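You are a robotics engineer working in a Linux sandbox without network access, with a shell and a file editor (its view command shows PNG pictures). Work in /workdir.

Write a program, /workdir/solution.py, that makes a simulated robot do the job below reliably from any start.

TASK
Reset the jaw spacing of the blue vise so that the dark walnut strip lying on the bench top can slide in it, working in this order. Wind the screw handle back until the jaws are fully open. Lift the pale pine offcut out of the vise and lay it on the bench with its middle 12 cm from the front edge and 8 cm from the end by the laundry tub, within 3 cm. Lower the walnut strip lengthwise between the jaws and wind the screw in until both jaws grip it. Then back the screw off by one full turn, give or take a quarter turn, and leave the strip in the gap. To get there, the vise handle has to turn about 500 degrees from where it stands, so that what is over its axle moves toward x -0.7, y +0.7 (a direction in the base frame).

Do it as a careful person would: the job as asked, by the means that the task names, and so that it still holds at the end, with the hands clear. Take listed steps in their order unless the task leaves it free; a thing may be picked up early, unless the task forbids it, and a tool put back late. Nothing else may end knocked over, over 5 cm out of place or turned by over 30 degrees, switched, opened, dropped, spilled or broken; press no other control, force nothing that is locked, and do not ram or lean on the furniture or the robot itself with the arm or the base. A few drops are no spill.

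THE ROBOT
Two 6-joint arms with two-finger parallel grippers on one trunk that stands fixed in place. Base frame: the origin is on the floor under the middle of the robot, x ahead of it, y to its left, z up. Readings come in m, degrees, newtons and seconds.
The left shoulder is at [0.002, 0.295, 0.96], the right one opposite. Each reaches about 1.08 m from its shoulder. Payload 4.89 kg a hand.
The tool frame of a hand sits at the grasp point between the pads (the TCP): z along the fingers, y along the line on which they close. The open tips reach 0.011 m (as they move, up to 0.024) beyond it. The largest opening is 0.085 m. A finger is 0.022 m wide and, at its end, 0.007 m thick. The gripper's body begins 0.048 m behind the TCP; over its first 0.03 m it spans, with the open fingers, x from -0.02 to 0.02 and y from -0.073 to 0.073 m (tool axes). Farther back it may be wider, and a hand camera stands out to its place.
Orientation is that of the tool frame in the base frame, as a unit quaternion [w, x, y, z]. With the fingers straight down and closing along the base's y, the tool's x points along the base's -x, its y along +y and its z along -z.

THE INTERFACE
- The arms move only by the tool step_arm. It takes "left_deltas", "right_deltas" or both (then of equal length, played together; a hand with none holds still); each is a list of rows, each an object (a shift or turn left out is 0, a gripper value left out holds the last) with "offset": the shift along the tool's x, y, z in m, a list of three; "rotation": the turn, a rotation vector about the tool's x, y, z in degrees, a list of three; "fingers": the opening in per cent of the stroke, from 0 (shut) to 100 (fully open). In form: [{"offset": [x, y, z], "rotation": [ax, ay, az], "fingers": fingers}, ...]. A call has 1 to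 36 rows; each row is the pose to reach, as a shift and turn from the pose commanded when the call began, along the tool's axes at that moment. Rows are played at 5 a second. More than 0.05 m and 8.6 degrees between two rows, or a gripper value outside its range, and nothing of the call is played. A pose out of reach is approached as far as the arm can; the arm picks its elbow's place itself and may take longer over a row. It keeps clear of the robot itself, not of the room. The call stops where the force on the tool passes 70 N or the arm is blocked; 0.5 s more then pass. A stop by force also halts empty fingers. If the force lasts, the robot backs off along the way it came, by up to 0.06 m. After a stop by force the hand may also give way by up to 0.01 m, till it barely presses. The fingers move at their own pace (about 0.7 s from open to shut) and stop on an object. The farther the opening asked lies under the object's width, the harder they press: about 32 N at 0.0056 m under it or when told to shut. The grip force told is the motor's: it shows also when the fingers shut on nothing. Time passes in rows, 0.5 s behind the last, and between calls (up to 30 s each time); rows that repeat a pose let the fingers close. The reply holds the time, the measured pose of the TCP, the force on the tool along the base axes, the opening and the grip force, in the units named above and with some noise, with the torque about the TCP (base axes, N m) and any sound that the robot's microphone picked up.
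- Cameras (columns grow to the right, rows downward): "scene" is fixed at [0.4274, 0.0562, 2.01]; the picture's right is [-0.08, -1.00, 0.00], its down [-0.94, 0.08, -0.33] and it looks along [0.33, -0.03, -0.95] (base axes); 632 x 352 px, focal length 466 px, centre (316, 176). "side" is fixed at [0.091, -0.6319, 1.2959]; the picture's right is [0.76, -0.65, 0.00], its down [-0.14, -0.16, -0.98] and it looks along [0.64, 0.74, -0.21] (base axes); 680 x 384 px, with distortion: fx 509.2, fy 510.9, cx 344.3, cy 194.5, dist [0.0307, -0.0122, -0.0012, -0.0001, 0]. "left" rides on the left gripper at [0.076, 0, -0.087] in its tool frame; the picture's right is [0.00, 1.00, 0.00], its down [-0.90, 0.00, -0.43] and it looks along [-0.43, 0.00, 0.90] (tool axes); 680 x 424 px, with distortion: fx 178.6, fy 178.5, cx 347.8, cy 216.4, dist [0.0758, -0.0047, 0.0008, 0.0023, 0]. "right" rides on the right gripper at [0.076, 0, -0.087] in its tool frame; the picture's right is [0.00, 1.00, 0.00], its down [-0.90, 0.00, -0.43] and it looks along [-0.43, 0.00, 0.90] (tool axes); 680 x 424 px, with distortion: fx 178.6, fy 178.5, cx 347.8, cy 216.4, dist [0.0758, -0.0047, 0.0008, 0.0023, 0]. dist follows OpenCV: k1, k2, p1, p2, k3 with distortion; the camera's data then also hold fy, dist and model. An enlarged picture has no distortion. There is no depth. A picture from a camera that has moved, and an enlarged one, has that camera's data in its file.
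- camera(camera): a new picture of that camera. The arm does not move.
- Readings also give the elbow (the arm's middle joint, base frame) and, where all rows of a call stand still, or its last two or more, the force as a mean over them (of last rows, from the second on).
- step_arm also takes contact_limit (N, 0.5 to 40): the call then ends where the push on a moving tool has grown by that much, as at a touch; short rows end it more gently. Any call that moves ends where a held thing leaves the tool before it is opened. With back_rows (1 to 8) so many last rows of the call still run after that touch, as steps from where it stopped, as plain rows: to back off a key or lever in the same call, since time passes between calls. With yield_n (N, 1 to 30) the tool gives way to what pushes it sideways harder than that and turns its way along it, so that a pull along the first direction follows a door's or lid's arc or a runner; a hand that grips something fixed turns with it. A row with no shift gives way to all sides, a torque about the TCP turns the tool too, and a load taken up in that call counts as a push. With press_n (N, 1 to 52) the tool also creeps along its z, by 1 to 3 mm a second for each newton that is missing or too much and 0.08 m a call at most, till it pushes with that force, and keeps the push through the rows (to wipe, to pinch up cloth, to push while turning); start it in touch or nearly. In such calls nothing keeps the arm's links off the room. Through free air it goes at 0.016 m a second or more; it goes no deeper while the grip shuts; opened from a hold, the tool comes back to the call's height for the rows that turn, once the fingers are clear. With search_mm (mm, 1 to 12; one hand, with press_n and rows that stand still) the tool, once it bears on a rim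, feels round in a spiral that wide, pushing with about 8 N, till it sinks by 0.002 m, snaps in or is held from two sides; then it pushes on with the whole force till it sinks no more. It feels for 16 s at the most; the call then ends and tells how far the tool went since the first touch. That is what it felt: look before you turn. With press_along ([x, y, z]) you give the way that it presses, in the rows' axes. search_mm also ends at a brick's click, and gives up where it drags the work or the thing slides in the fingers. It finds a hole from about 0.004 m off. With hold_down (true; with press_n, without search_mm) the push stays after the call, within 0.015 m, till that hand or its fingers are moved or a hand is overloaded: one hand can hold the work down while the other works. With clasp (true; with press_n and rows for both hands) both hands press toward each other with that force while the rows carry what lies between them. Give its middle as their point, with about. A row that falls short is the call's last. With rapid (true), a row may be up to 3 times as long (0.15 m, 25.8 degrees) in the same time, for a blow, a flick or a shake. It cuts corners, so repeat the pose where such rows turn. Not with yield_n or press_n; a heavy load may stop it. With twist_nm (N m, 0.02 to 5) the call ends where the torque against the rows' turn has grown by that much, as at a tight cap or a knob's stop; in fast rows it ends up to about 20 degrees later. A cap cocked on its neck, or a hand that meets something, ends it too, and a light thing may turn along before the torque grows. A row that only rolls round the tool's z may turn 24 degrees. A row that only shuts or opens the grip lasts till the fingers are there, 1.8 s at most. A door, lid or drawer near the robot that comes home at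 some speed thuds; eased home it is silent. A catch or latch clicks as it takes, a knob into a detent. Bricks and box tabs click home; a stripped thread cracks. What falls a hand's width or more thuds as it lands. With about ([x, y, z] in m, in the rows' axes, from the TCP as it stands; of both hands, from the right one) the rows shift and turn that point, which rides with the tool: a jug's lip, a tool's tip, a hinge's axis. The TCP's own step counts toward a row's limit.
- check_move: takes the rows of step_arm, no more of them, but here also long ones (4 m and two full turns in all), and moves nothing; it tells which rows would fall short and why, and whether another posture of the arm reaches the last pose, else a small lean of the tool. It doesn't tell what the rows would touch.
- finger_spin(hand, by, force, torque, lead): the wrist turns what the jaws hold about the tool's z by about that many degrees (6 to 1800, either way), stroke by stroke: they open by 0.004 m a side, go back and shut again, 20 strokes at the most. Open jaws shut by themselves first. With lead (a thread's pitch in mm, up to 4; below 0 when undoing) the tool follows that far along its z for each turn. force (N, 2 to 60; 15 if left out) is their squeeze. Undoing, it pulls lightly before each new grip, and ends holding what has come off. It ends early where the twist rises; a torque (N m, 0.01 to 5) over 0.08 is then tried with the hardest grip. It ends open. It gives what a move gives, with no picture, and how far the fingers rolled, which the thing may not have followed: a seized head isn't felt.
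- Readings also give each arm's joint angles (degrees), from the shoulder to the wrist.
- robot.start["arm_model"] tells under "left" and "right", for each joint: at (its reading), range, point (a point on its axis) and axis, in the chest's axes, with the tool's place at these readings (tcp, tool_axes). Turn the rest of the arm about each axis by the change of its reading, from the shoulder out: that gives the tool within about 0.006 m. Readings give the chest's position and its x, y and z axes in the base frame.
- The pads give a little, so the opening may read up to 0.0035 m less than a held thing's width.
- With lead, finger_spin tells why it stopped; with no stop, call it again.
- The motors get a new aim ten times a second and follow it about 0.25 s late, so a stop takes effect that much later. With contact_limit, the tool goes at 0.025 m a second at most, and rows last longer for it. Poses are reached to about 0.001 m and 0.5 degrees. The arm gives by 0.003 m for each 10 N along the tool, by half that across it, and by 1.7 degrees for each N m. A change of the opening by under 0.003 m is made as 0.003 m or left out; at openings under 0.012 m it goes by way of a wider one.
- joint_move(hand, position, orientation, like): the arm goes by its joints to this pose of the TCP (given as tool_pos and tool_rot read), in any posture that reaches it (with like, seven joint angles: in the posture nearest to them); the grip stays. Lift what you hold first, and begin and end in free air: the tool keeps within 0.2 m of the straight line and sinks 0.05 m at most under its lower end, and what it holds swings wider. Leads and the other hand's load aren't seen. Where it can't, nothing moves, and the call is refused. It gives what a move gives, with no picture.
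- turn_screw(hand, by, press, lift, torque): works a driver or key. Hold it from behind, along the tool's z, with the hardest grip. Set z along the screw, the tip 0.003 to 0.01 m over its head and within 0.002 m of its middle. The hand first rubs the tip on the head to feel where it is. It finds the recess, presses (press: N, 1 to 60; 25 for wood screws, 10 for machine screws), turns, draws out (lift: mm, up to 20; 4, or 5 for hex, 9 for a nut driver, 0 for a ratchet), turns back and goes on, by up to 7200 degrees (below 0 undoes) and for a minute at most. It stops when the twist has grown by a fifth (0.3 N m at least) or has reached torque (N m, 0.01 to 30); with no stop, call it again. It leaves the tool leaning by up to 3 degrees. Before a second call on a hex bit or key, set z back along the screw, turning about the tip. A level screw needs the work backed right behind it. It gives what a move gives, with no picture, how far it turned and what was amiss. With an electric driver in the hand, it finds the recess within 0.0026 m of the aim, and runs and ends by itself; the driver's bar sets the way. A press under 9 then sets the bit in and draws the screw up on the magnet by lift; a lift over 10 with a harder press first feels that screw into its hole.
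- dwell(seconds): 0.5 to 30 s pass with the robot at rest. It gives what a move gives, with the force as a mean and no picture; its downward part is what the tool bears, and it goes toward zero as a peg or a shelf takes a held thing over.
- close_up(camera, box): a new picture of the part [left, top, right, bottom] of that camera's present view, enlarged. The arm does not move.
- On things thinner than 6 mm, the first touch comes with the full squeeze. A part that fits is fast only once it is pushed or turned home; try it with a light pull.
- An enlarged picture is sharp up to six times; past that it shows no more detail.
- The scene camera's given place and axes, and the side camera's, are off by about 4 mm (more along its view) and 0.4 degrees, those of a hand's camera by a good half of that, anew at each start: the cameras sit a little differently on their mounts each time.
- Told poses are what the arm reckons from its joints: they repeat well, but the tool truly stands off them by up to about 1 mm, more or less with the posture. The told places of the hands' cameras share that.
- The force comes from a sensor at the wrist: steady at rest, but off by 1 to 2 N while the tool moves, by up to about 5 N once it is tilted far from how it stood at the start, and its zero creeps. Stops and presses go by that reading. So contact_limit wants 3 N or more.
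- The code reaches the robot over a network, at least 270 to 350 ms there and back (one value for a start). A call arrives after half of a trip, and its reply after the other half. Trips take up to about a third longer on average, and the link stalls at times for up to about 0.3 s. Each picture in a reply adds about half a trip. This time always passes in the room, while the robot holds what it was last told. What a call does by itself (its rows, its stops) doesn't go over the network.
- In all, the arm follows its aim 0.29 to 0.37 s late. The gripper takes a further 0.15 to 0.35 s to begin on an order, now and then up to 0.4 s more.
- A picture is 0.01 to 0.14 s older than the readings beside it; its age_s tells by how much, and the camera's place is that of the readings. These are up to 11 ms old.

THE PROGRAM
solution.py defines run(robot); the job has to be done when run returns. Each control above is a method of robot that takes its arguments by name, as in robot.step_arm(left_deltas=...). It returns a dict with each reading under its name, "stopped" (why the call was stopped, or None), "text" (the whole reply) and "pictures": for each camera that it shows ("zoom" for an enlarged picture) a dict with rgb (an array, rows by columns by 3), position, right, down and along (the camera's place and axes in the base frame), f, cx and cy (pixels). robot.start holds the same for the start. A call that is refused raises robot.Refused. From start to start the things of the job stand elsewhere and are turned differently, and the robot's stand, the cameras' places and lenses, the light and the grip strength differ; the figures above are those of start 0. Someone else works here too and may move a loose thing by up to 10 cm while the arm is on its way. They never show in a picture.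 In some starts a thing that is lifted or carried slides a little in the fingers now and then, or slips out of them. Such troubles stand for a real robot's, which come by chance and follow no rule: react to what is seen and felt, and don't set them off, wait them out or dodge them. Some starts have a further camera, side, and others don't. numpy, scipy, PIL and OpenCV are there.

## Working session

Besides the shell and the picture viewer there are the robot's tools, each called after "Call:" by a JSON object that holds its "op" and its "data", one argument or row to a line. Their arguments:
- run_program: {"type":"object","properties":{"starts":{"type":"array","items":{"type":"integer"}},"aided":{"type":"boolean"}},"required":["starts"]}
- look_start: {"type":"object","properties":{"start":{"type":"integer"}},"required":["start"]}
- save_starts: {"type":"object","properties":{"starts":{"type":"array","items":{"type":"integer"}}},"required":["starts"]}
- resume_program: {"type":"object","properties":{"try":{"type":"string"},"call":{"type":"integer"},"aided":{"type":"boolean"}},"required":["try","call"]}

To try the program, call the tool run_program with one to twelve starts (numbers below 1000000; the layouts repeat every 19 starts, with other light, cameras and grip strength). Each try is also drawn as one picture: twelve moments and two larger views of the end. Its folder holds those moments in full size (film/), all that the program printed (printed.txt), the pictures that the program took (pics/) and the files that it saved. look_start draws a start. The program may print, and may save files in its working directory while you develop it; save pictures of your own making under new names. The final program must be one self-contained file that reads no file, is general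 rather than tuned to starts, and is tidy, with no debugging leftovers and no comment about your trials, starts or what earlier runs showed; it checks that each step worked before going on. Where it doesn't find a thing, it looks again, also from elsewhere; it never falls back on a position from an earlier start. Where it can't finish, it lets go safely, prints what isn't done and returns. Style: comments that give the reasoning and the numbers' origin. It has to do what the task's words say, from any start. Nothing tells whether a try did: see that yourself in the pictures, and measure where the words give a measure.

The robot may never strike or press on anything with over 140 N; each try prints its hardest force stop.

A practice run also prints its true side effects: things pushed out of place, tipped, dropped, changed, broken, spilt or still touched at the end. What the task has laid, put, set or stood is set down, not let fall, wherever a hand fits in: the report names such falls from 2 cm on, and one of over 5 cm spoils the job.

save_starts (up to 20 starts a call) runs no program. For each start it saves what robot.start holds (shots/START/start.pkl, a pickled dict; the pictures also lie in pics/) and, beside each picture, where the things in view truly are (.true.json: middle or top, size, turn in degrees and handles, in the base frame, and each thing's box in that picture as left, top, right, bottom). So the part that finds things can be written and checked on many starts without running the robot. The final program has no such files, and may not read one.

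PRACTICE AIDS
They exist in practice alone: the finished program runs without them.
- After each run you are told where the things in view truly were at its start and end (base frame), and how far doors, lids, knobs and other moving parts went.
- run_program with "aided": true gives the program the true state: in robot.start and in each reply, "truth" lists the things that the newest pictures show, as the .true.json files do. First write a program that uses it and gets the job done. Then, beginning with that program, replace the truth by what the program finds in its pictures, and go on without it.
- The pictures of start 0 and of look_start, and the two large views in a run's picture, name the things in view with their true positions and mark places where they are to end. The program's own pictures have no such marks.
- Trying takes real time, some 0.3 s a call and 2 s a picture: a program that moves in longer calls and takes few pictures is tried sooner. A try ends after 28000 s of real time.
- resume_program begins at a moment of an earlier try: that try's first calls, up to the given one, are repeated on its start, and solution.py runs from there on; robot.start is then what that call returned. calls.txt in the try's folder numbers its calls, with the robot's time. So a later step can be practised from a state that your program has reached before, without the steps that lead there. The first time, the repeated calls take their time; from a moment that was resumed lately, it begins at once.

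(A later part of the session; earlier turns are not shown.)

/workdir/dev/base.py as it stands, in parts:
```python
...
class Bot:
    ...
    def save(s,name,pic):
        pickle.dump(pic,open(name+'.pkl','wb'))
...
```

Call:
{"op": "run_program", "data": {
  "starts": [2,3,6,8,12,17],
  "aided": true
}}

```text
start 2: the program ran to its end; ended at 675 s after 203 calls; force stops 0; side effects: vise stock on the floor; vise stock was dropped, not set down; picture: runs/025_start2/film.png
truly, at the start (base frame, m): vise handle middle [0.813, -0.161, 0.96], turned to 499.8 degrees (shut 0.0, open 2820.0); pine offcut middle [0.887, -0.103, 1.03], turned 135.0 degrees; machine bench front top [1.86, -0.969, 0.9], turned 135.0 degrees; walnut offcut middle [1.027, 0.104, 0.919], turned 135.0 degrees
truly, at the end (base frame, m): vise handle middle [0.826, -0.186, 0.97], turned to 0.0 degrees (shut 0.0, open 2820.0); pine offcut middle [0.732, 0.223, 0.019], turned 25.0 degrees; machine bench front top [1.86, -0.969, 0.9], turned 135.0 degrees; walnut offcut middle [1.027, 0.104, 0.919], turned 135.0 degrees; vise jaws top [0.884, -0.106, 1.0], turned -45.0 degrees
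truly, parts that move: vise handle turns from 0 (shut) to 2820 (open) degrees: 499.8 at the start, -0 to 499.8 on the way, 0 at the end; vise jaw slides from 0 (shut) to 47 (open) mm: 8.3 at the start, 0 to 8.3 on the way, 0 at the end; third adjustable wrench jaw slides from 0 (shut) to 27 (open) mm: 0 at the start, 0 to 0 on the way, 0 at the end; second caliper slider slides from 0 (shut) to 130 (open) mm: -0 at the start, -0 to -0 on the way, -0 at the end; air filter fan turns from 0 (shut) to 360 (open) degrees: -0 at the start, -0 to -0 on the way, -0 at the end; air filter speed dial turns from 0 (shut) to 120 (open) degrees: -0 at the start, -0 to -0 on the way, -0 at the end
2]] 0.6s
   [59] find pine False [[0, 0.099, 0.0], [0, 0.049, 0.0], [0, -0.051, 0.12], [90, 0.11, 0.0], [90, 0.06, 0.0], [90, -0.04, 0.12]] 1.7s
   [59] find walnut (-0.046 0.227 -0.051 h0.1 p0.0) ERR [  1.9  -1.1  -1.4] [  0.0   0.0   0.0] tilt 0 [[0, -0.051, 0.9]] 0.5s
   [59] find pine (-0.217 0.282 0.143 h-107.8 p43.6) ERR [-209.7  55.0 1093.1] [  7.0  43.7  -1.1] tilt 90 [[0, 0.099, 0.0], [0, 0.049, 0.0], [0, -0.051, 0.03], [90, 0.11, 0.0], [90, 0.06, 0.0], [90, -0.04, 0.04], [0, 0.03, 0.68]] 2.0s
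   [60] find pine False [[0, 0.099, 0.17], [0, 0.049, 0.0], [0, -0.051, 0.0], [90, 0.11, 0.13], [90, 0.06, 0.0], [90, -0.04, 0.0], [0, 0.03, 0.24]] 2.8s
 pick pine False width 0.0852 grip [-10.0  -0.0  10.0] [ -0.0 170.0  -0.0]
   [61] find pine False [[0, 0.099, 0.0], [0, 0.049, 0.0], [0, -0.051, 0.03], [90, 0.11, 0.0], [90, 0.06, 0.0], [90, -0.04, 0.04]] 1.2s
   [61] find walnut (-0.048 0.228 -0.051 h-0.1 p-0.0) ERR [ -0.0  -0.6  -1.4] [  0.0  -0.0  -0.1] tilt 0 [[0, -0.051, 0.94]] 0.5s
   [62] find pine False [[0, 0.099, 0.0], [0, 0.049, 0.0], [0, -0.051, 0.08], [90, 0.11, 0.0], [90, 0.06, 0.0], [90, -0.04, 0.15]] 2.5s
   [62] find walnut (-0.047 0.228 -0.051 h-0.2 p0.0) ERR [  1.1  -0.4  -1.4] [ -0.0   0.0  -0.3] tilt 0 [[0, -0.051, 0.9]] 0.6s
   [63] find pine False [[0, 0.099, 0.0], [0, 0.049, 0.0], [0, -0.051, 0.09], [90, 0.11, 0.0], [90, 0.06, 0.0], [90, -0.04, 0.2]] 2.2s
   [63] find walnut (-0.048 0.228 -0.051 h0.0 p-0.0) ERR [ -0.1   0.2  -1.4] [  0.0  -0.0  -0.0] tilt 0 [[0, -0.051, 0.94]] 0.5s
   [64] find pine False [[0, 0.099, 0.0], [0, 0.049, 0.0], [0, -0.051, 0.1], [90, 0.11, 0.0], [90, 0.06, 0.0], [90, -0.04, 0.12]] 1.2s
   [64] find walnut (-0.046 0.227 -0.051 h0.3 p0.0) ERR [  1.9  -1.2  -1.4] [  0.0   0.0   0.2] tilt 0 [[0, -0.051, 0.9]] 0.5s
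   [64] find pine (-0.216 0.275 0.146 h-114.6 p52.2) ERR [-203.4  58.6 1095.3] [ -1.3  52.3  -2.7] tilt 90 [[0, 0.099, 0.0], [0, 0.049, 0.0], [0, -0.051, 0.03], [90, 0.11, 0.0], [90, 0.06, 0.0], [90, -0.04, 0.04], [0, 0.03, 0.72]] 1.9s
   [65] find pine False [[0, 0.099, 0.0], [0, 0.049, 0.0], [0, -0.051, 0.0], [90, 0.11, 0.0], [90, 0.06, 0.0], [90, -0.04, 0.0], [0, 0.03, 0.07]] 1.6s
 pick pine False width 0.0852 grip [-15.0   0.0  10.0] [-179.3   0.0  15.7]
Stopped: the pine offcut does not get to its place. Not done: lay the pine offcut on the bench; lower the walnut strip between the jaws; grip the strip with the jaws; back the screw off by one turn; see that all is still in place.
== stand_down

start 3: the program ran to its end; ended at 743 s after 202 calls; force stops 0; side effects: vise stock on the floor; vise stock was dropped, not set down; picture: runs/025_start3/film.png
truly, at the start (base frame, m): vise handle middle [0.813, -0.161, 0.96], turned to 499.8 degrees (shut 0.0, open 2820.0); pine offcut middle [0.887, -0.103, 1.03], turned 135.0 degrees; machine bench front top [1.86, -0.969, 0.9], turned 135.0 degrees; walnut offcut middle [1.054, 0.197, 0.919], turned -26.0 degrees
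truly, at the end (base frame, m): vise handle middle [0.826, -0.186, 0.97], turned to 0.0 degrees (shut 0.0, open 2820.0); pine offcut middle [0.587, -0.254, 0.019], turned 8.0 degrees; machine bench front top [1.86, -0.969, 0.9], turned 135.0 degrees; walnut offcut middle [1.054, 0.197, 0.919], turned -26.0 degrees; vise jaws top [0.884, -0.106, 1.0], turned -45.0 degrees
truly, parts that move: vise handle turns from 0 (shut) to 2820 (open) degrees: 499.8 at the start, -0 to 499.8 on the way, 0 at the end; vise jaw slides from 0 (shut) to 47 (open) mm: 8.3 at the start, -0 to 8.3 on the way, 0 at the end; second caliper slider slides from 0 (shut) to 130 (open) mm: -0 at the start, -0 to -0 on the way, -0 at the end; air filter fan turns from 0 (shut) to 360 (open) degrees: -0 at the start, -0 to -0 on the way, -0 at the end; third adjustable wrench jaw slides from 0 (shut) to 27 (open) mm: 0 at the start, 0 to 0 on the way, 0 at the end; air filter speed dial turns from 0 (shut) to 120 (open) degrees: -0 at the start, -0 to -0 on the way, -0 at the end
] 0.6s
   [60] find pine False [[0, 0.11, 0.0], [0, 0.06, 0.0], [0, -0.04, 0.0], [90, 0.099, 0.0], [90, 0.049, 0.0], [90, -0.051, 0.0]] 2.5s
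   [60] find walnut (-0.094 0.314 -0.051 h18.8 p0.0) ERR [  0.5   2.7  -1.4] [  0.0   0.0  -0.1] tilt 0 [[0, -0.051, 0.92]] 0.5s
   [60] find pine (-0.220 0.280 0.138 h74.7 p-40.0) ERR [424.4 463.6 1087.6] [-26.9 -44.4   7.6] tilt 90 [[0, 0.11, 0.0], [0, 0.06, 0.0], [0, -0.04, 0.05], [90, 0.099, 0.0], [90, 0.049, 0.0], [90, -0.051, 0.05], [0, 0.03, 0.64]] 2.4s
   [61] find pine False [[0, 0.11, 0.05], [0, 0.06, 0.0], [0, -0.04, 0.04], [90, 0.099, 0.0], [90, 0.049, 0.0], [90, -0.051, 0.05], [0, 0.03, 0.16]] 3.2s
 pick pine False width 0.0620 grip [ 10.0   0.0   8.0] [ -0.0 -170.0  -0.0]
   [62] find pine False [[0, 0.11, 0.0], [0, 0.06, 0.0], [0, -0.04, 0.04], [90, 0.099, 0.0], [90, 0.049, 0.0], [90, -0.051, 0.04]] 1.5s
   [62] find walnut (-0.095 0.311 -0.051 h19.1 p-0.0) ERR [ -1.4  -0.0  -1.4] [  0.0  -0.0   0.1] tilt 0 [[0, -0.051, 0.95]] 0.6s
   [63] find pine False [[0, 0.11, 0.0], [0, 0.06, 0.0], [0, -0.04, 0.15], [90, 0.099, 0.0], [90, 0.049, 0.0], [90, -0.051, 0.06]] 2.2s
   [63] find walnut (-0.094 0.313 -0.051 h18.7 p0.0) ERR [  0.1   2.0  -1.4] [ -0.0   0.0  -0.2] tilt 0 [[0, -0.051, 0.88]] 0.5s
   [64] find pine False [[0, 0.11, 0.0], [0, 0.06, 0.0], [0, -0.04, 0.31], [90, 0.099, 0.0], [90, 0.049, 0.0], [90, -0.051, 0.14]] 2.7s
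   [64] find walnut (-0.095 0.312 -0.051 h18.3 p0.0) ERR [ -1.0   1.4  -1.4] [ -0.0   0.0  -0.6] tilt 0 [[0, -0.051, 0.8]] 0.5s
   [65] find pine False [[0, 0.11, 0.0], [0, 0.06, 0.0], [0, -0.04, 0.0], [90, 0.099, 0.0], [90, 0.049, 0.0], [90, -0.051, 0.0]] 1.9s
   [65] find walnut (-0.094 0.314 -0.051 h18.9 p0.0) ERR [  0.7   2.8  -1.4] [  0.0   0.0  -0.0] tilt 0 [[0, -0.051, 0.91]] 0.4s
   [65] find pine (-0.219 0.285 0.140 h56.2 p-60.1) ERR [428.6 466.2 1089.7] [-11.8 -60.1  -4.9] tilt 90 [[0, 0.11, 0.0], [0, 0.06, 0.0], [0, -0.04, 0.03], [90, 0.099, 0.0], [90, 0.049, 0.0], [90, -0.051, 0.04], [0, 0.03, 0.72]] 1.7s
   [66] find pine False [[0, 0.11, 0.0], [0, 0.06, 0.0], [0, -0.04, 0.03], [90, 0.099, 0.0], [90, 0.049, 0.0], [90, -0.051, 0.03], [0, 0.03, 0.05]] 2.1s
 pick pine False width 0.0620 grip [ 10.0  -0.0   8.0] [  0.0 -170.0  -0.0]
Stopped: the pine offcut does not get to its place. Not done: lay the pine offcut on the bench; lower the walnut strip between the jaws; grip the strip with the jaws; back the screw off by one turn; see that all is still in place.
== stand_down

start 6: the program ran to its end; ended at 295 s after 86 calls; force stops 0; side effects: none; picture: runs/025_start6/film.png
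truly, at the start (base frame, m): vise handle middle [0.813, -0.161, 0.96], turned to 499.8 degrees (shut 0.0, open 2820.0); pine offcut middle [0.887, -0.103, 1.03], turned 135.0 degrees; walnut offcut middle [1.049, 0.167, 0.919], turned 166.0 degrees
truly, at the end (base frame, m): vise handle middle [0.826, -0.186, 0.97], turned to 0.0 degrees (shut 0.0, open 2820.0); pine offcut middle [0.927, 0.072, 0.931], turned -164.0 degrees; walnut offcut middle [1.052, 0.172, 0.919], turned 163.0 degrees; vise jaws top [0.884, -0.106, 1.0], turned -45.0 degrees
truly, parts that move: vise handle turns from 0 (shut) to 2820 (open) degrees: 499.8 at the start, -0 to 499.8 on the way, 0 at the end; vise jaw slides from 0 (shut) to 47 (open) mm: 8.3 at the start, 0 to 8.3 on the way, 0 at the end; second caliper slider slides from 0 (shut) to 130 (open) mm: -0 at the start, -0 to -0 on the way, -0 at the end; air filter fan turns from 0 (shut) to 360 (open) degrees: -0 at the start, -0 to -0 on the way, -0 at the end; third adjustable wrench jaw slides from 0 (shut) to 27 (open) mm: 0 at the start, 0 to 0 on the way, 0 at the end
True width 0.0381 grip [-90.0  -2.9   8.0] [  0.2 165.0  -0.2]
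   [11] slip pine [0. 0.] (-0.017 -0.029 0.159 h-0.1 p0.3) ERR [ -1.0   0.7  -0.8] [ -0.0   0.3   0.9] tilt 0 [["slip", 0.72, 0.72, 44]] 2.2s
 INJECT drop at 0.26 (-0.084 -0.001 0.160 h-24.9 p-0.2)
 put False
   [12] find pine False [[0, -0.04, 0.08], [0, 0.06, 0.0], [0, 0.11, 0.0], [90, -0.051, 0.17], [90, 0.049, 0.0], [90, 0.099, 0.0]] 1.5s
   [12] find walnut (-0.077 0.287 -0.051 h30.9 p-0.0) ERR [ -0.5   0.7  -0.9] [  0.0  -0.0  -0.1] tilt 0 [[0, -0.051, 0.93]] 0.6s
   [13] find pine False [[0, -0.04, 0.24], [0, 0.06, 0.0], [0, 0.11, 0.0], [90, -0.051, 0.29], [90, 0.049, 0.0], [90, 0.099, 0.0]] 2.3s
   [13] find walnut False [[0, -0.051, 0.3], [0, 0.049, 0.0], [0, 0.099, 0.0]] 1.0s
   [14] find pine (-0.236 0.074 -0.040 h-34.1 p-0.0) ERR [-77.2  22.8 -80.9] [  0.0  -0.0 -13.1] tilt 90 [[0, -0.04, 0.62], [0, 0.06, 0.0], [0, 0.11, 0.0], [90, -0.051, 0.43], [90, 0.049, 0.0], [90, 0.099, 0.0]] 2.5s
   [14] find walnut (-0.078 0.287 -0.051 h31.0 p0.0) ERR [ -1.0   1.3  -0.9] [  0.0   0.0  -0.0] tilt 0 [[0, -0.051, 0.9]] 0.5s
   [15] find pine (-0.093 0.132 -0.040 h-118.4 p0.0) ERR [ -0.1   2.8  -1.9] [  0.0   0.0   0.6] tilt 61 [[0, -0.04, 0.67], [0, 0.06, 0.0], [0, 0.11, 0.0], [90, -0.051, 0.42], [90, 0.049, 0.0], [90, 0.099, 0.0]] 1.6s
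 pick pine False width 0.0624 grip [117.2 -108.4   8.0] [-115.6 127.7  10.1]
   [16] find pine (-0.101 0.134 -0.051 h-118.6 p0.0) ERR [  1.8  -5.3 -12.9] [  0.0   0.0   0.4] tilt 61 [[0, -0.04, 0.44], [0, 0.06, 0.0], [0, 0.11, 0.0], [90, -0.051, 0.52], [90, 0.049, 0.0], [90, 0.099, 0.0]] 1.4s
   [16] find walnut (-0.079 0.292 -0.051 h28.6 p-0.0) ERR [ -0.5   0.4  -0.9] [  0.0  -0.0   0.6] tilt 0 [[0, -0.051, 0.93]] 0.5s
   [17] find pine False [[0, -0.051, 0.32], [0, 0.049, 0.0], [0, 0.099, 0.04], [90, -0.04, 0.5], [90, 0.06, 0.0], [90, 0.11, 0.04]] 3.1s
 draw_in
   [18] find pine (-0.085 0.126 -0.040 h-118.6 p-0.0) ERR [  0.3  12.9  -1.9] [ -0.0  -0.0   0.4] tilt 61 [[0, -0.051, 0.53], [0, 0.049, 0.0], [0, 0.099, 0.0], [90, -0.04, 0.53], [90, 0.06, 0.0], [90, 0.11, 0.0]] 1.3s
   [18] find walnut (-0.079 0.292 -0.051 h28.4 p-0.0) ERR [ -0.6   0.3  -0.9] [  0.0  -0.0   0.4] tilt 0 [[0, -0.051, 0.94]] 0.5s
Stopped: the hand finds no way to take the pine offcut to its place. Not done: lay the pine offcut on the bench; lower the walnut strip between the jaws; grip the strip with the jaws; back the screw off by one turn; see that all is still in place.
== stand_down

start 8: the program ran to its end; ended at 206 s after 70 calls; force stops 0; side effects: vise stock was dropped, not set down; pine offcut was let fall 12 cm into its place; picture: runs/025_start8/film.png
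truly, at the start (base frame, m): vise handle middle [0.813, -0.161, 0.96], turned to 499.8 degrees (shut 0.0, open 2820.0); pine offcut middle [0.887, -0.103, 1.03], turned 135.0 degrees; machine bench front top [1.86, -0.969, 0.9], turned 135.0 degrees; walnut offcut middle [1.025, 0.224, 0.919], turned -49.0 degrees
truly, at the end (base frame, m): vise handle middle [0.826, -0.186, 0.97], turned to 0.0 degrees (shut 0.0, open 2820.0); pine offcut middle [0.817, -0.047, 0.992], turned 139.0 degrees; machine bench front top [1.86, -0.969, 0.9], turned 135.0 degrees; walnut offcut middle [1.025, 0.224, 0.919], turned -49.0 degrees; vise jaws top [0.884, -0.106, 1.0], turned -45.0 degrees
truly, parts that move: vise handle turns from 0 (shut) to 2820 (open) degrees: 499.8 at the start, 0 to 499.8 on the way, 0 at the end; vise jaw slides from 0 (shut) to 47 (open) mm: 8.3 at the start, 0 to 8.3 on the way, 0 at the end; second caliper slider slides from 0 (shut) to 130 (open) mm: -0 at the start, -0 to -0 on the way, -0 at the end; air filter fan turns from 0 (shut) to 360 (open) degrees: -0 at the start, -0 to -0 on the way, -0 at the end; third adjustable wrench jaw slides from 0 (shut) to 27 (open) mm: 0 at the start, 0 to 0 on the way, 0 at the end
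== survey
 find_vise True [[0.69, 0.7, 0.68, 0.67, 0.67]] 3.2s
 measure 4 0.63 uvz 0.6979 0.5726 0.9712 h 0.36 gap 40.7 ang -0.4 [[0.0, 0.0, 0.0], [0.0, 0.0, 0.0], [0.0, 0.0, 0.0]] 0.4s
 knob True -138.4
 measure 8 0.74 uvz 0.6987 0.5731 0.9695 h 0.11 gap 40.8 ang -139.3 [[1.4, -1.1, -1.7], [-1.1, -1.0, 1.9], [1.0, -0.5, -6.5]] 0.6s
 knob True -139.3
 measure 8 0.74 uvz 0.6986 0.5733 0.9695 h 0.13 gap 41.0 ang -139.4 [[1.4, -1.0, -1.6], [-0.9, -0.6, 1.1], [1.0, -0.5, -6.0]] 0.8s
 bench True -0.051 -0.248 [0.016, -0.012, 0.0]
   [7] find walnut (-0.133 0.312 -0.051 h-4.0 p0.0) ERR [ -1.2   1.3  -0.5] [  0.0   0.0   0.2] tilt 0 [[0, -0.051, 0.91]] 0.6s
 clutter 3
== open_vise
 take True width 0.0163 force [-2.4 -5.1  1.4]
   stop right stopped in row 8 (right hand): the force on the tool changed by as much as was asked; the commanded pose now lies on the row's line, as far along as the tool got
   blocked? True 360.1
 wind blocked uvz 0.6986 0.5733 0.9695 h 0.13 gap 49.4 ang 360.1
== lay_pine
   [8] find pine (0.002 -0.028 0.060 h-0.3 p0.0) ERR [  0.3  -0.6  -0.5] [ -0.0   0.0  -0.2] tilt 0 [[0, 0.06, 0.88]] 0.7s
   [8] find walnut (-0.134 0.312 -0.051 h-3.6 p0.0) ERR [ -2.3   1.4  -0.5] [  0.0   0.0   0.5] tilt 0 [[0, -0.051, 0.94]] 0.6s
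   [9] find pine (0.000 -0.028 0.060 h0.0 p-0.0) ERR [ -1.1  -1.0  -0.5] [ -0.0  -0.0   0.2] tilt 0 [[0, 0.06, 0.92]] 0.7s
   [10] find pine (-0.000 -0.028 0.060 h-0.1 p0.0) ERR [ -1.4  -0.7  -0.5] [  0.0   0.0   0.0] tilt 0 [[0, 0.06, 0.9]] 0.8s
 pick pine True width 0.0379 grip [-90.0  -2.8   8.0] [178.2  -0.2  23.5]
   [11] slip pine [0. 0.] (-0.017 -0.029 0.159 h-0.1 p-0.1) ERR [ -1.0  -0.4  -1.0] [  0.1  -0.1   0.1] tilt 0 [["slip", 0.89, 0.89, 14]] 1.3s
 INJECT drop at 0.11 (-0.028 -0.023 0.160 h-4.7 p-0.1)
 put False
   [12] find pine (-0.086 -0.053 -0.051 h-8.0 p0.0) ERR [ -0.0 -24.0 -73.5] [ -0.0   0.0 -11.9] tilt 38 [[0, -0.04, 0.33], [0, 0.06, 0.22], [0, 0.11, 0.1], [90, -0.051, 0.51], [90, 0.049, 0.24], [90, 0.099, 0.09]] 4.9s
   [12] find walnut (-0.134 0.312 -0.051 h-4.0 p-0.0) ERR [ -2.4   1.3  -0.5] [  0.0  -0.0   0.2] tilt 0 [[0, -0.051, 0.92]] 0.7s
Stopped: the hand finds no way to take the pine offcut to its place. Not done: lay the pine offcut on the bench; lower the walnut strip between the jaws; grip the strip with the jaws; back the screw off by one turn; see that all is still in place.
== stand_down

start 12: the program ran to its end; ended at 409 s after 155 calls; force stops 0; side effects: walnut offcut was dropped, not set down; picture: runs/025_start12/film.png
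truly, at the start (base frame, m): vise handle middle [0.813, -0.161, 0.96], turned to 499.8 degrees (shut 0.0, open 2820.0); pine offcut middle [0.887, -0.103, 1.03], turned 135.0 degrees; machine bench front top [1.86, -0.969, 0.9], turned 135.0 degrees; walnut offcut middle [1.022, 0.216, 0.919], turned 0.0 degrees
truly, at the end (base frame, m): vise handle middle [0.826, -0.186, 0.97], turned to 0.0 degrees (shut 0.0, open 2820.0); pine offcut middle [0.825, 0.079, 0.919], turned -104.0 degrees; machine bench front top [1.86, -0.969, 0.9], turned 135.0 degrees; walnut offcut middle [0.981, -0.024, 1.025], turned 120.0 degrees; vise jaws top [0.884, -0.106, 1.0], turned -45.0 degrees
truly, parts that move: vise handle turns from 0 (shut) to 2820 (open) degrees: 499.8 at the start, -0 to 499.8 on the way, 0 at the end; vise jaw slides from 0 (shut) to 47 (open) mm: 8.3 at the start, -0 to 8.3 on the way, 0 at the end; second caliper slider slides from 0 (shut) to 130 (open) mm: -0 at the start, -0 to -0 on the way, -0 at the end; air filter fan turns from 0 (shut) to 360 (open) degrees: -0 at the start, -0 to -0 on the way, -0 at the end; third adjustable wrench jaw slides from 0 (shut) to 27 (open) mm: 0 at the start, 0 to 0 on the way, 0 at the end
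0.063 0.246 -0.051 h-93.8 p-0.0) ERR [  2.0  -3.7  -1.6] [ -0.0  -0.0   0.5] tilt 90 [[0, -0.051, 0.89]] 0.5s
   [28] find walnut (-0.060 0.246 -0.051 h-94.2 p-0.0) ERR [  1.8  -0.9  -1.6] [ -0.0  -0.0  -0.0] tilt 90 [[0, -0.051, 0.92]] 0.5s
   stop left stopped in row 7 (left hand): the force on the tool changed by as much as was asked; the commanded pose now lies on the row's line, as far along as the tool got
 draw_in
   [29] find pine (-0.176 0.065 -0.051 h-59.5 p-0.0) ERR [  0.2  -3.2  -1.6] [ -0.0  -0.0  -0.3] tilt 90 [[0, -0.051, 0.79]] 0.6s
   [29] find walnut (-0.098 0.248 -0.051 h-106.6 p-0.0) ERR [  1.2  -1.0  -1.6] [ -0.0  -0.0  -0.4] tilt 90 [[0, -0.051, 0.9]] 0.5s
   [30] find walnut (-0.097 0.249 -0.051 h-105.9 p-0.0) ERR [ -0.5  -0.7  -1.6] [ -0.0  -0.0   0.4] tilt 90 [[0, -0.051, 0.89]] 0.6s
   [31] find walnut (-0.098 0.249 -0.051 h-105.9 p-0.0) ERR [ -0.4  -0.9  -1.6] [ -0.0  -0.0   0.3] tilt 90 [[0, -0.051, 0.88]] 0.6s
 pick walnut True width 0.0380 grip [ 80.0  -0.9  10.0] [-177.2   1.1  31.3]
   [32] slip walnut [0. 0.] (-0.146 0.225 0.144 h-106.0 p0.3) ERR [  1.3  -1.0  -1.7] [ -0.2   0.3   0.2] tilt 90 [["slip", 0.86, 0.86, 12]] 0.6s
 INJECT drop at 0.74 (-0.026 0.031 0.145 h-164.9 p0.1)
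 put False
   [33] find pine (-0.176 0.065 -0.051 h-59.6 p0.0) ERR [  0.3  -3.2  -1.6] [ -0.0   0.0  -0.4] tilt 90 [[0, -0.051, 0.72]] 0.7s
   [33] find walnut False [[0, -0.051, 0.27], [0, 0.049, 0.0], [0, 0.099, 0.02]] 0.9s
   [34] find pine (-0.174 0.066 -0.051 h-59.4 p0.0) ERR [  0.5  -1.3  -1.6] [  0.0   0.0  -0.1] tilt 90 [[0, -0.051, 0.88]] 0.9s
   [34] find walnut False [[0, -0.051, 0.24], [0, 0.049, 0.0], [0, 0.099, 0.16]] 1.1s
   [35] find pine (-0.176 0.066 -0.051 h-59.6 p0.0) ERR [ -0.1  -3.2  -1.6] [ -0.0   0.0  -0.3] tilt 90 [[0, -0.051, 0.68], [0, 0.049, 0.0], [0, 0.099, 0.0], [90, -0.04, 0.59], [90, 0.06, 0.0], [90, 0.11, 0.0]] 2.9s
   [35] find walnut False [[0, -0.051, 0.12], [0, 0.049, 0.0], [0, 0.099, 0.01]] 1.0s
   [36] find pine (-0.172 0.067 -0.051 h-59.8 p-0.0) ERR [  0.8   1.3  -1.6] [  0.0  -0.0  -0.5] tilt 90 [[0, -0.051, 0.98]] 0.7s
   [36] find walnut (0.040 0.144 -0.051 h-15.2 p-0.0) ERR [ 18.6  46.1 -107.6] [ -0.0  -0.0  -0.0] tilt 90 [[0, -0.051, 0.56], [0, 0.049, 0.0], [0, 0.099, 0.07]] 1.0s
Stopped: the hand finds no way to take the walnut strip to its place. Not done: lower the walnut strip between the jaws; grip the strip with the jaws; back the screw off by one turn; see that all is still in place.
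== stand_down

start 17: the program ran to its end; ended at 368 s after 146 calls; force stops 0; side effects: walnut offcut was dropped, not set down; vise stock was dropped, not set down; pine offcut was let fall 19 cm into its place; walnut offcut was let fall 17 cm into its place; picture: runs/025_start17/film.png
truly, at the start (base frame, m): vise handle middle [0.813, -0.161, 0.96], turned to 499.8 degrees (shut 0.0, open 2820.0); pine offcut middle [0.887, -0.103, 1.03], turned 135.0 degrees; machine bench front top [1.86, -0.969, 0.9], turned 135.0 degrees; walnut offcut middle [1.034, 0.188, 0.919], turned 171.0 degrees
truly, at the end (base frame, m): vise handle middle [0.826, -0.186, 0.97], turned to 0.0 degrees (shut 0.0, open 2820.0); pine offcut middle [0.826, 0.079, 0.919], turned 77.0 degrees; machine bench front top [1.86, -0.969, 0.9], turned 135.0 degrees; walnut offcut middle [0.948, 0.048, 0.94], turned -167.0 degrees; vise jaws top [0.884, -0.106, 1.0], turned -45.0 degrees
truly, parts that move: vise handle turns from 0 (shut) to 2820 (open) degrees: 499.8 at the start, -0 to 499.8 on the way, 0 at the end; vise jaw slides from 0 (shut) to 47 (open) mm: 8.3 at the start, 0 to 8.3 on the way, 0 at the end; second caliper slider slides from 0 (shut) to 130 (open) mm: -0 at the start, -0 to -0 on the way, -0 at the end; air filter fan turns from 0 (shut) to 360 (open) degrees: -0 at the start, -0 to -0 on the way, -0 at the end; third adjustable wrench jaw slides from 0 (shut) to 27 (open) mm: 0 at the start, 0 to 0 on the way, 0 at the end; air filter speed dial turns from 0 (shut) to 120 (open) degrees: -0 at the start, -0 to -0 on the way, -0 at the end
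) ERR [  0.9   0.2  -0.7] [  0.0   0.0   0.3] tilt 0 [[0, -0.051, 0.95]] 0.6s
   [21] find walnut (-0.100 0.292 -0.051 h35.9 p0.0) ERR [  1.1   0.2  -0.7] [  0.0   0.0   0.2] tilt 0 [[0, -0.051, 0.79]] 0.6s
 pick walnut True width 0.0380 grip [-72.0  -1.0  10.0] [  0.8 160.0  -0.2]
   stop left stopped in row 7 (left hand): the held thing left the tool; the commanded pose is now the measured one
 put False
   [22] find pine (-0.167 0.068 -0.051 h-59.8 p-0.0) ERR [  1.4   0.3  -0.7] [ -0.0  -0.0   0.4] tilt 90 [[0, -0.051, 0.92]] 0.6s
   [22] find walnut (-0.099 0.291 -0.051 h35.6 p0.0) ERR [ -0.6  -1.3  -0.7] [  0.0   0.0  -0.2] tilt 0 [[0, -0.051, 0.94]] 0.6s
   [23] find walnut (-0.099 0.293 -0.051 h36.2 p0.0) ERR [  1.0  -0.0  -0.7] [  0.0   0.0   0.5] tilt 0 [[0, -0.051, 0.94]] 0.5s
   [24] find walnut (-0.098 0.293 -0.051 h36.1 p0.0) ERR [  1.6   0.1  -0.7] [  0.0   0.0   0.4] tilt 0 [[0, -0.051, 0.8]] 0.6s
 pick walnut True width 0.0380 grip [-72.0  -1.4  10.0] [  1.3 160.0  -0.5]
   [25] slip walnut [0. 0.] (-0.121 0.280 0.143 h36.5 p0.1) ERR [ -0.4   1.3  -0.4] [  0.2   0.1   0.8] tilt 0 [["slip", 0.95, 0.95, 17]] 0.8s
 INJECT drop at 0.53 (-0.064 0.128 0.144 h18.2 p-0.0)
 put False
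   [26] find pine (-0.169 0.067 -0.051 h-58.7 p-0.0) ERR [  1.3  -0.6  -0.7] [ -0.0  -0.0   0.5] tilt 90 [[0, -0.051, 0.85]] 0.6s
   [26] find walnut (-0.138 0.253 -0.051 h72.5 p0.0) ERR [ -1.5  -0.9  -0.7] [  0.0   0.0  -0.2] tilt 0 [[0, -0.051, 0.91]] 0.5s
   [27] find walnut (-0.139 0.255 -0.051 h72.6 p0.0) ERR [  0.4  -0.1  -0.7] [  0.0   0.0  -0.1] tilt 0 [[0, -0.051, 0.88]] 0.6s
   [28] find walnut (-0.139 0.256 -0.051 h72.6 p0.0) ERR [  1.0   0.3  -0.7] [  0.0   0.0  -0.1] tilt 0 [[0, -0.051, 0.73]] 0.6s
 pick walnut True width 0.0380 grip [-72.0  -1.0  10.0] [  0.1 160.0  -0.2]
   [29] slip walnut [0. 0.] (-0.155 0.246 0.143 h72.6 p0.2) ERR [ -1.2   0.1  -0.9] [  0.0   0.2  -0.1] tilt 0 [["slip", 0.92, 0.92, 19]] 0.9s
 INJECT drop at 0.47 (-0.077 0.128 0.144 h38.8 p0.4)
 put False
   [30] find pine (-0.171 0.065 -0.051 h-58.8 p-0.0) ERR [  1.9  -0.6  -0.7] [ -0.0  -0.0  -0.5] tilt 90 [[0, -0.051, 0.86]] 0.6s
   [30] find walnut (-0.061 0.132 -0.051 h59.7 p-0.0) ERR [  1.1  -1.1 -21.7] [ -0.0  -0.0   1.9] tilt 13 [[0, -0.051, 0.87]] 0.5s
Stopped: the hand finds no way to take the walnut strip to its place. Not done: lower the walnut strip between the jaws; grip the strip with the jaws; back the screw off by one turn; see that all is still in place.
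== stand_down
```

```bash
cd /workdir; python - <<'EOF'
from PIL import Image
import glob
ims=[]
for s in (6,8,12,17):
    im=Image.open(f'runs/025_start{s}/film.png'); ims.append(im.crop((0,600,640,1000)))
m=Image.new('RGB',(1280,800))
for i,im in enumerate(ims): m.paste(im,((i%2)*640,(i//2)*400))
m.save('dev/a.png')
EOF
grep -h INJECT runs/025_*/printed.txt; sed -n '/lay_pine/,$p' runs/025_start17/printed.txt | cut -c1-190 | head -30
```

```text
 INJECT drop at 0.21 (-0.072 -0.006 0.164 h-20.1 p0.1)
 INJECT drop at 0.54 (-0.066 0.128 0.144 h21.1 p0.0)
 INJECT drop at 0.74 (-0.026 0.031 0.145 h-164.9 p0.1)
 INJECT drop at 0.57 (-0.203 0.050 0.169 h-59.6 p-0.1)
 INJECT drop at 0.53 (-0.064 0.128 0.144 h18.2 p-0.0)
 INJECT drop at 0.47 (-0.077 0.128 0.144 h38.8 p0.4)
 INJECT drop at 0.28 (-0.076 -0.003 0.160 h-23.0 p0.3)
 INJECT drop at 0.31 (-0.093 0.003 0.164 h-27.5 p-0.0)
 INJECT drop at 0.26 (-0.084 -0.001 0.160 h-24.9 p-0.2)
 INJECT drop at 0.11 (-0.028 -0.023 0.160 h-4.7 p-0.1)
== lay_pine
   [8] find pine (0.001 -0.027 0.060 h-0.5 p0.0) ERR [  0.6   0.0  -0.7] [ -0.0   0.0  -0.3] tilt 0 [[0, 0.06, 0.87]] 0.5s
   [8] find walnut (-0.101 0.290 -0.051 h35.5 p0.0) ERR [ -0.7  -0.6  -0.7] [  0.0   0.0  -0.3] tilt 0 [[0, -0.051, 0.93]] 0.5s
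   [9] find pine (0.001 -0.028 0.060 h-0.1 p0.0) ERR [  1.1  -0.3  -0.7] [  0.0   0.0   0.2] tilt 0 [[0, 0.06, 0.95]] 0.6s
   [10] find pine (0.002 -0.029 0.060 h-0.6 p-0.0) ERR [  1.6  -1.2  -0.7] [  0.0  -0.0  -0.4] tilt 0 [[0, 0.06, 0.84]] 0.6s
 pick pine True width 0.0380 grip [-90.0  -2.9   8.0] [ -0.8 165.0   0.2]
   [11] slip pine [0. 0.] (-0.023 -0.030 0.170 h-1.0 p0.0) ERR [  0.1   1.8  -0.2] [  0.3   0.0   0.2] tilt 0 [["slip", 0.73, 0.73, 56]] 2.6s
 INJECT drop at 0.57 (-0.203 0.050 0.169 h-59.6 p-0.1)
 put False
   [12] find pine (-0.223 0.010 -0.051 h-66.4 p-0.0) ERR [  1.3  -0.5  -0.7] [ -0.0  -0.0  -0.1] tilt 90 [[0, -0.04, 0.36], [0, 0.06, 0.0], [0, 0.11, 0.0], [90, -0.051, 0.91]] 1.5s
   [12] find walnut (-0.100 0.290 -0.051 h35.3 p0.0) ERR [ -0.9  -1.1  -0.7] [  0.0   0.0  -0.5] tilt 0 [[0, -0.051, 0.92]] 0.6s
   [13] find pine (-0.222 0.011 -0.051 h-65.8 p-0.0) ERR [ -0.1   0.4  -0.7] [  0.0  -0.0   0.5] tilt 90 [[0, -0.051, 0.92]] 0.6s
   [14] find pine (-0.222 0.012 -0.051 h-65.8 p-0.0) ERR [ -0.4   0.6  -0.7] [  0.0  -0.0   0.5] tilt 90 [[0, -0.051, 0.93]] 0.6s
 pick pine True width 0.0601 grip [-10.0  -0.8  10.0] [179.2  -1.0  15.7]
   [15] slip pine [0. 0.] (-0.221 0.010 0.024 h-65.7 p0.2) ERR [  1.2   0.8  -1.2] [ -0.0   0.2   0.6] tilt 90 [["slip", 0.97, 0.97, 15]] 1.0s
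   [16] slip pine [0.012 0.   ] (-0.166 0.068 0.011 h-60.2 p-0.1) ERR [  0.7   0.6  -5.3] [  0.0  -0.1   0.1] tilt 90 [["slip", 0.71, 0.95, 29]] 1.8s
   [17] slip pine [0.012 0.   ] (-0.166 0.070 0.024 h-60.2 p-0.1) ERR [  1.1   0.8  -5.7] [  0.0  -0.1   0.1] tilt 90 [["slip", 0.74, 0.96, 26]] 1.7s
 carry (-0.166 0.069 -0.051 h-60.0 p-0.0) 4.6s
   stop left stopped in row 19 (left hand): the force on the tool changed by as much as was asked; the commanded pose now lies on the row's line, as far along as the tool got
 lower True [  0.1  -0.4  -4.7] [ -0.1  -0.3   0.3]
 put True
   [18] find pine (-0.167 0.068 -0.051 h-59.9 p-0.0) ERR [  1.5   0.4  -0.7] [ -0.0  -0.0   0.4] tilt 90 [[0, -0.051, 0.93]] 0.6s
   [18] find walnut (-0.100 0.290 -0.051 h35.6 p0.0) ERR [ -0.6  -1.1  -0.7] [  0.0   0.0  -0.2] tilt 0 [[0, -0.051, 0.92]] 0.5s
== seat_walnut
   [19] find pine (-0.167 0.068 -0.051 h-59.8 p-0.0) ERR [  1.4   0.2  -0.7] [ -0.0  -0.0   0.5] tilt 90 [[0, -0.051, 0.91]] 0.7s
   [19] find walnut (-0.101 0.290 -0.051 h35.4 p0.0) ERR [ -0.9  -1.0  -0.7] [  0.0   0.0  -0.3] tilt 0 [[0, -0.051, 0.93]] 0.6s
   [20] find walnut (-0.100 0.292 -0.051 h36.0 p0.0) ERR [  0.9   0.2  -0.7] [  0.0   0.0   0.3] tilt 0 [[0, -0.051, 0.95]] 0.6s
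   [21] find walnut (-0.100 0.292 -0.051 h35.9 p0.0) ERR [  1.1   0.2  -0.7] [  0.0   0.0   0.2] tilt 0 [[0, -0.051, 0.79]] 0.6s
 pick walnut True width 0.0380 grip [-72.0  -1.0  10.0] [  0.8 160.0  -0.2]
   stop left stopped in row 7 (left hand): the held thing left the tool; the commanded pose is now the measured one
```

View /workdir/dev/a.png

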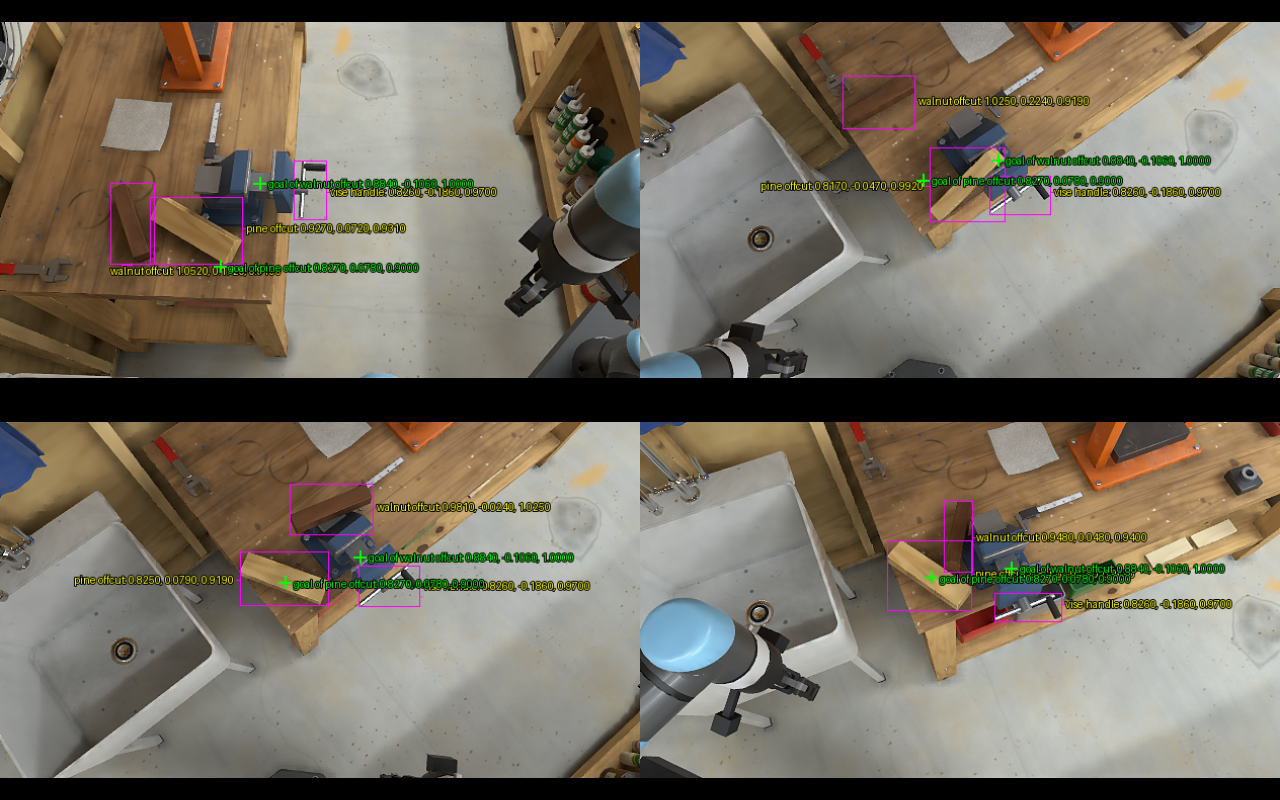

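```bash
cd /workdir; ls; cat build.sh; wc -l src/*.py; ls runs | tail -20
```

```text
build.sh
dev
pics
runs
shots
solution.py
src
start0
#!/bin/sh
# build.sh dev -> with tracing;  build.sh -> the clean program
cd /workdir
cat src/10_things.py src/20_arm.py src/30_vision.py src/35_eyes.py src/40_crank.py src/50_plan.py src/60_job.py > /tmp/all.py
if [ "$1" = dev ]; then cat /tmp/all.py dev/trace.py $2 > solution.py; else grep -v 'self\.log' /tmp/all.py > solution.py; fi
python -c "import ast;ast.parse(open('solution.py').read())" && wc -l solution.py
  260 src/10_things.py
  201 src/20_arm.py
  227 src/30_vision.py
  234 src/35_eyes.py
  105 src/40_crank.py
  240 src/50_plan.py
  395 src/60_job.py
 1662 total
022_start13
022_start15
022_start7
023_start1
023_start10
023_start16
023_start17
023_start18
023_start2
023_start4
024_start0
024_start15
024_start4
024_start5
025_start12
025_start17
025_start2
025_start3
025_start6
025_start8
```

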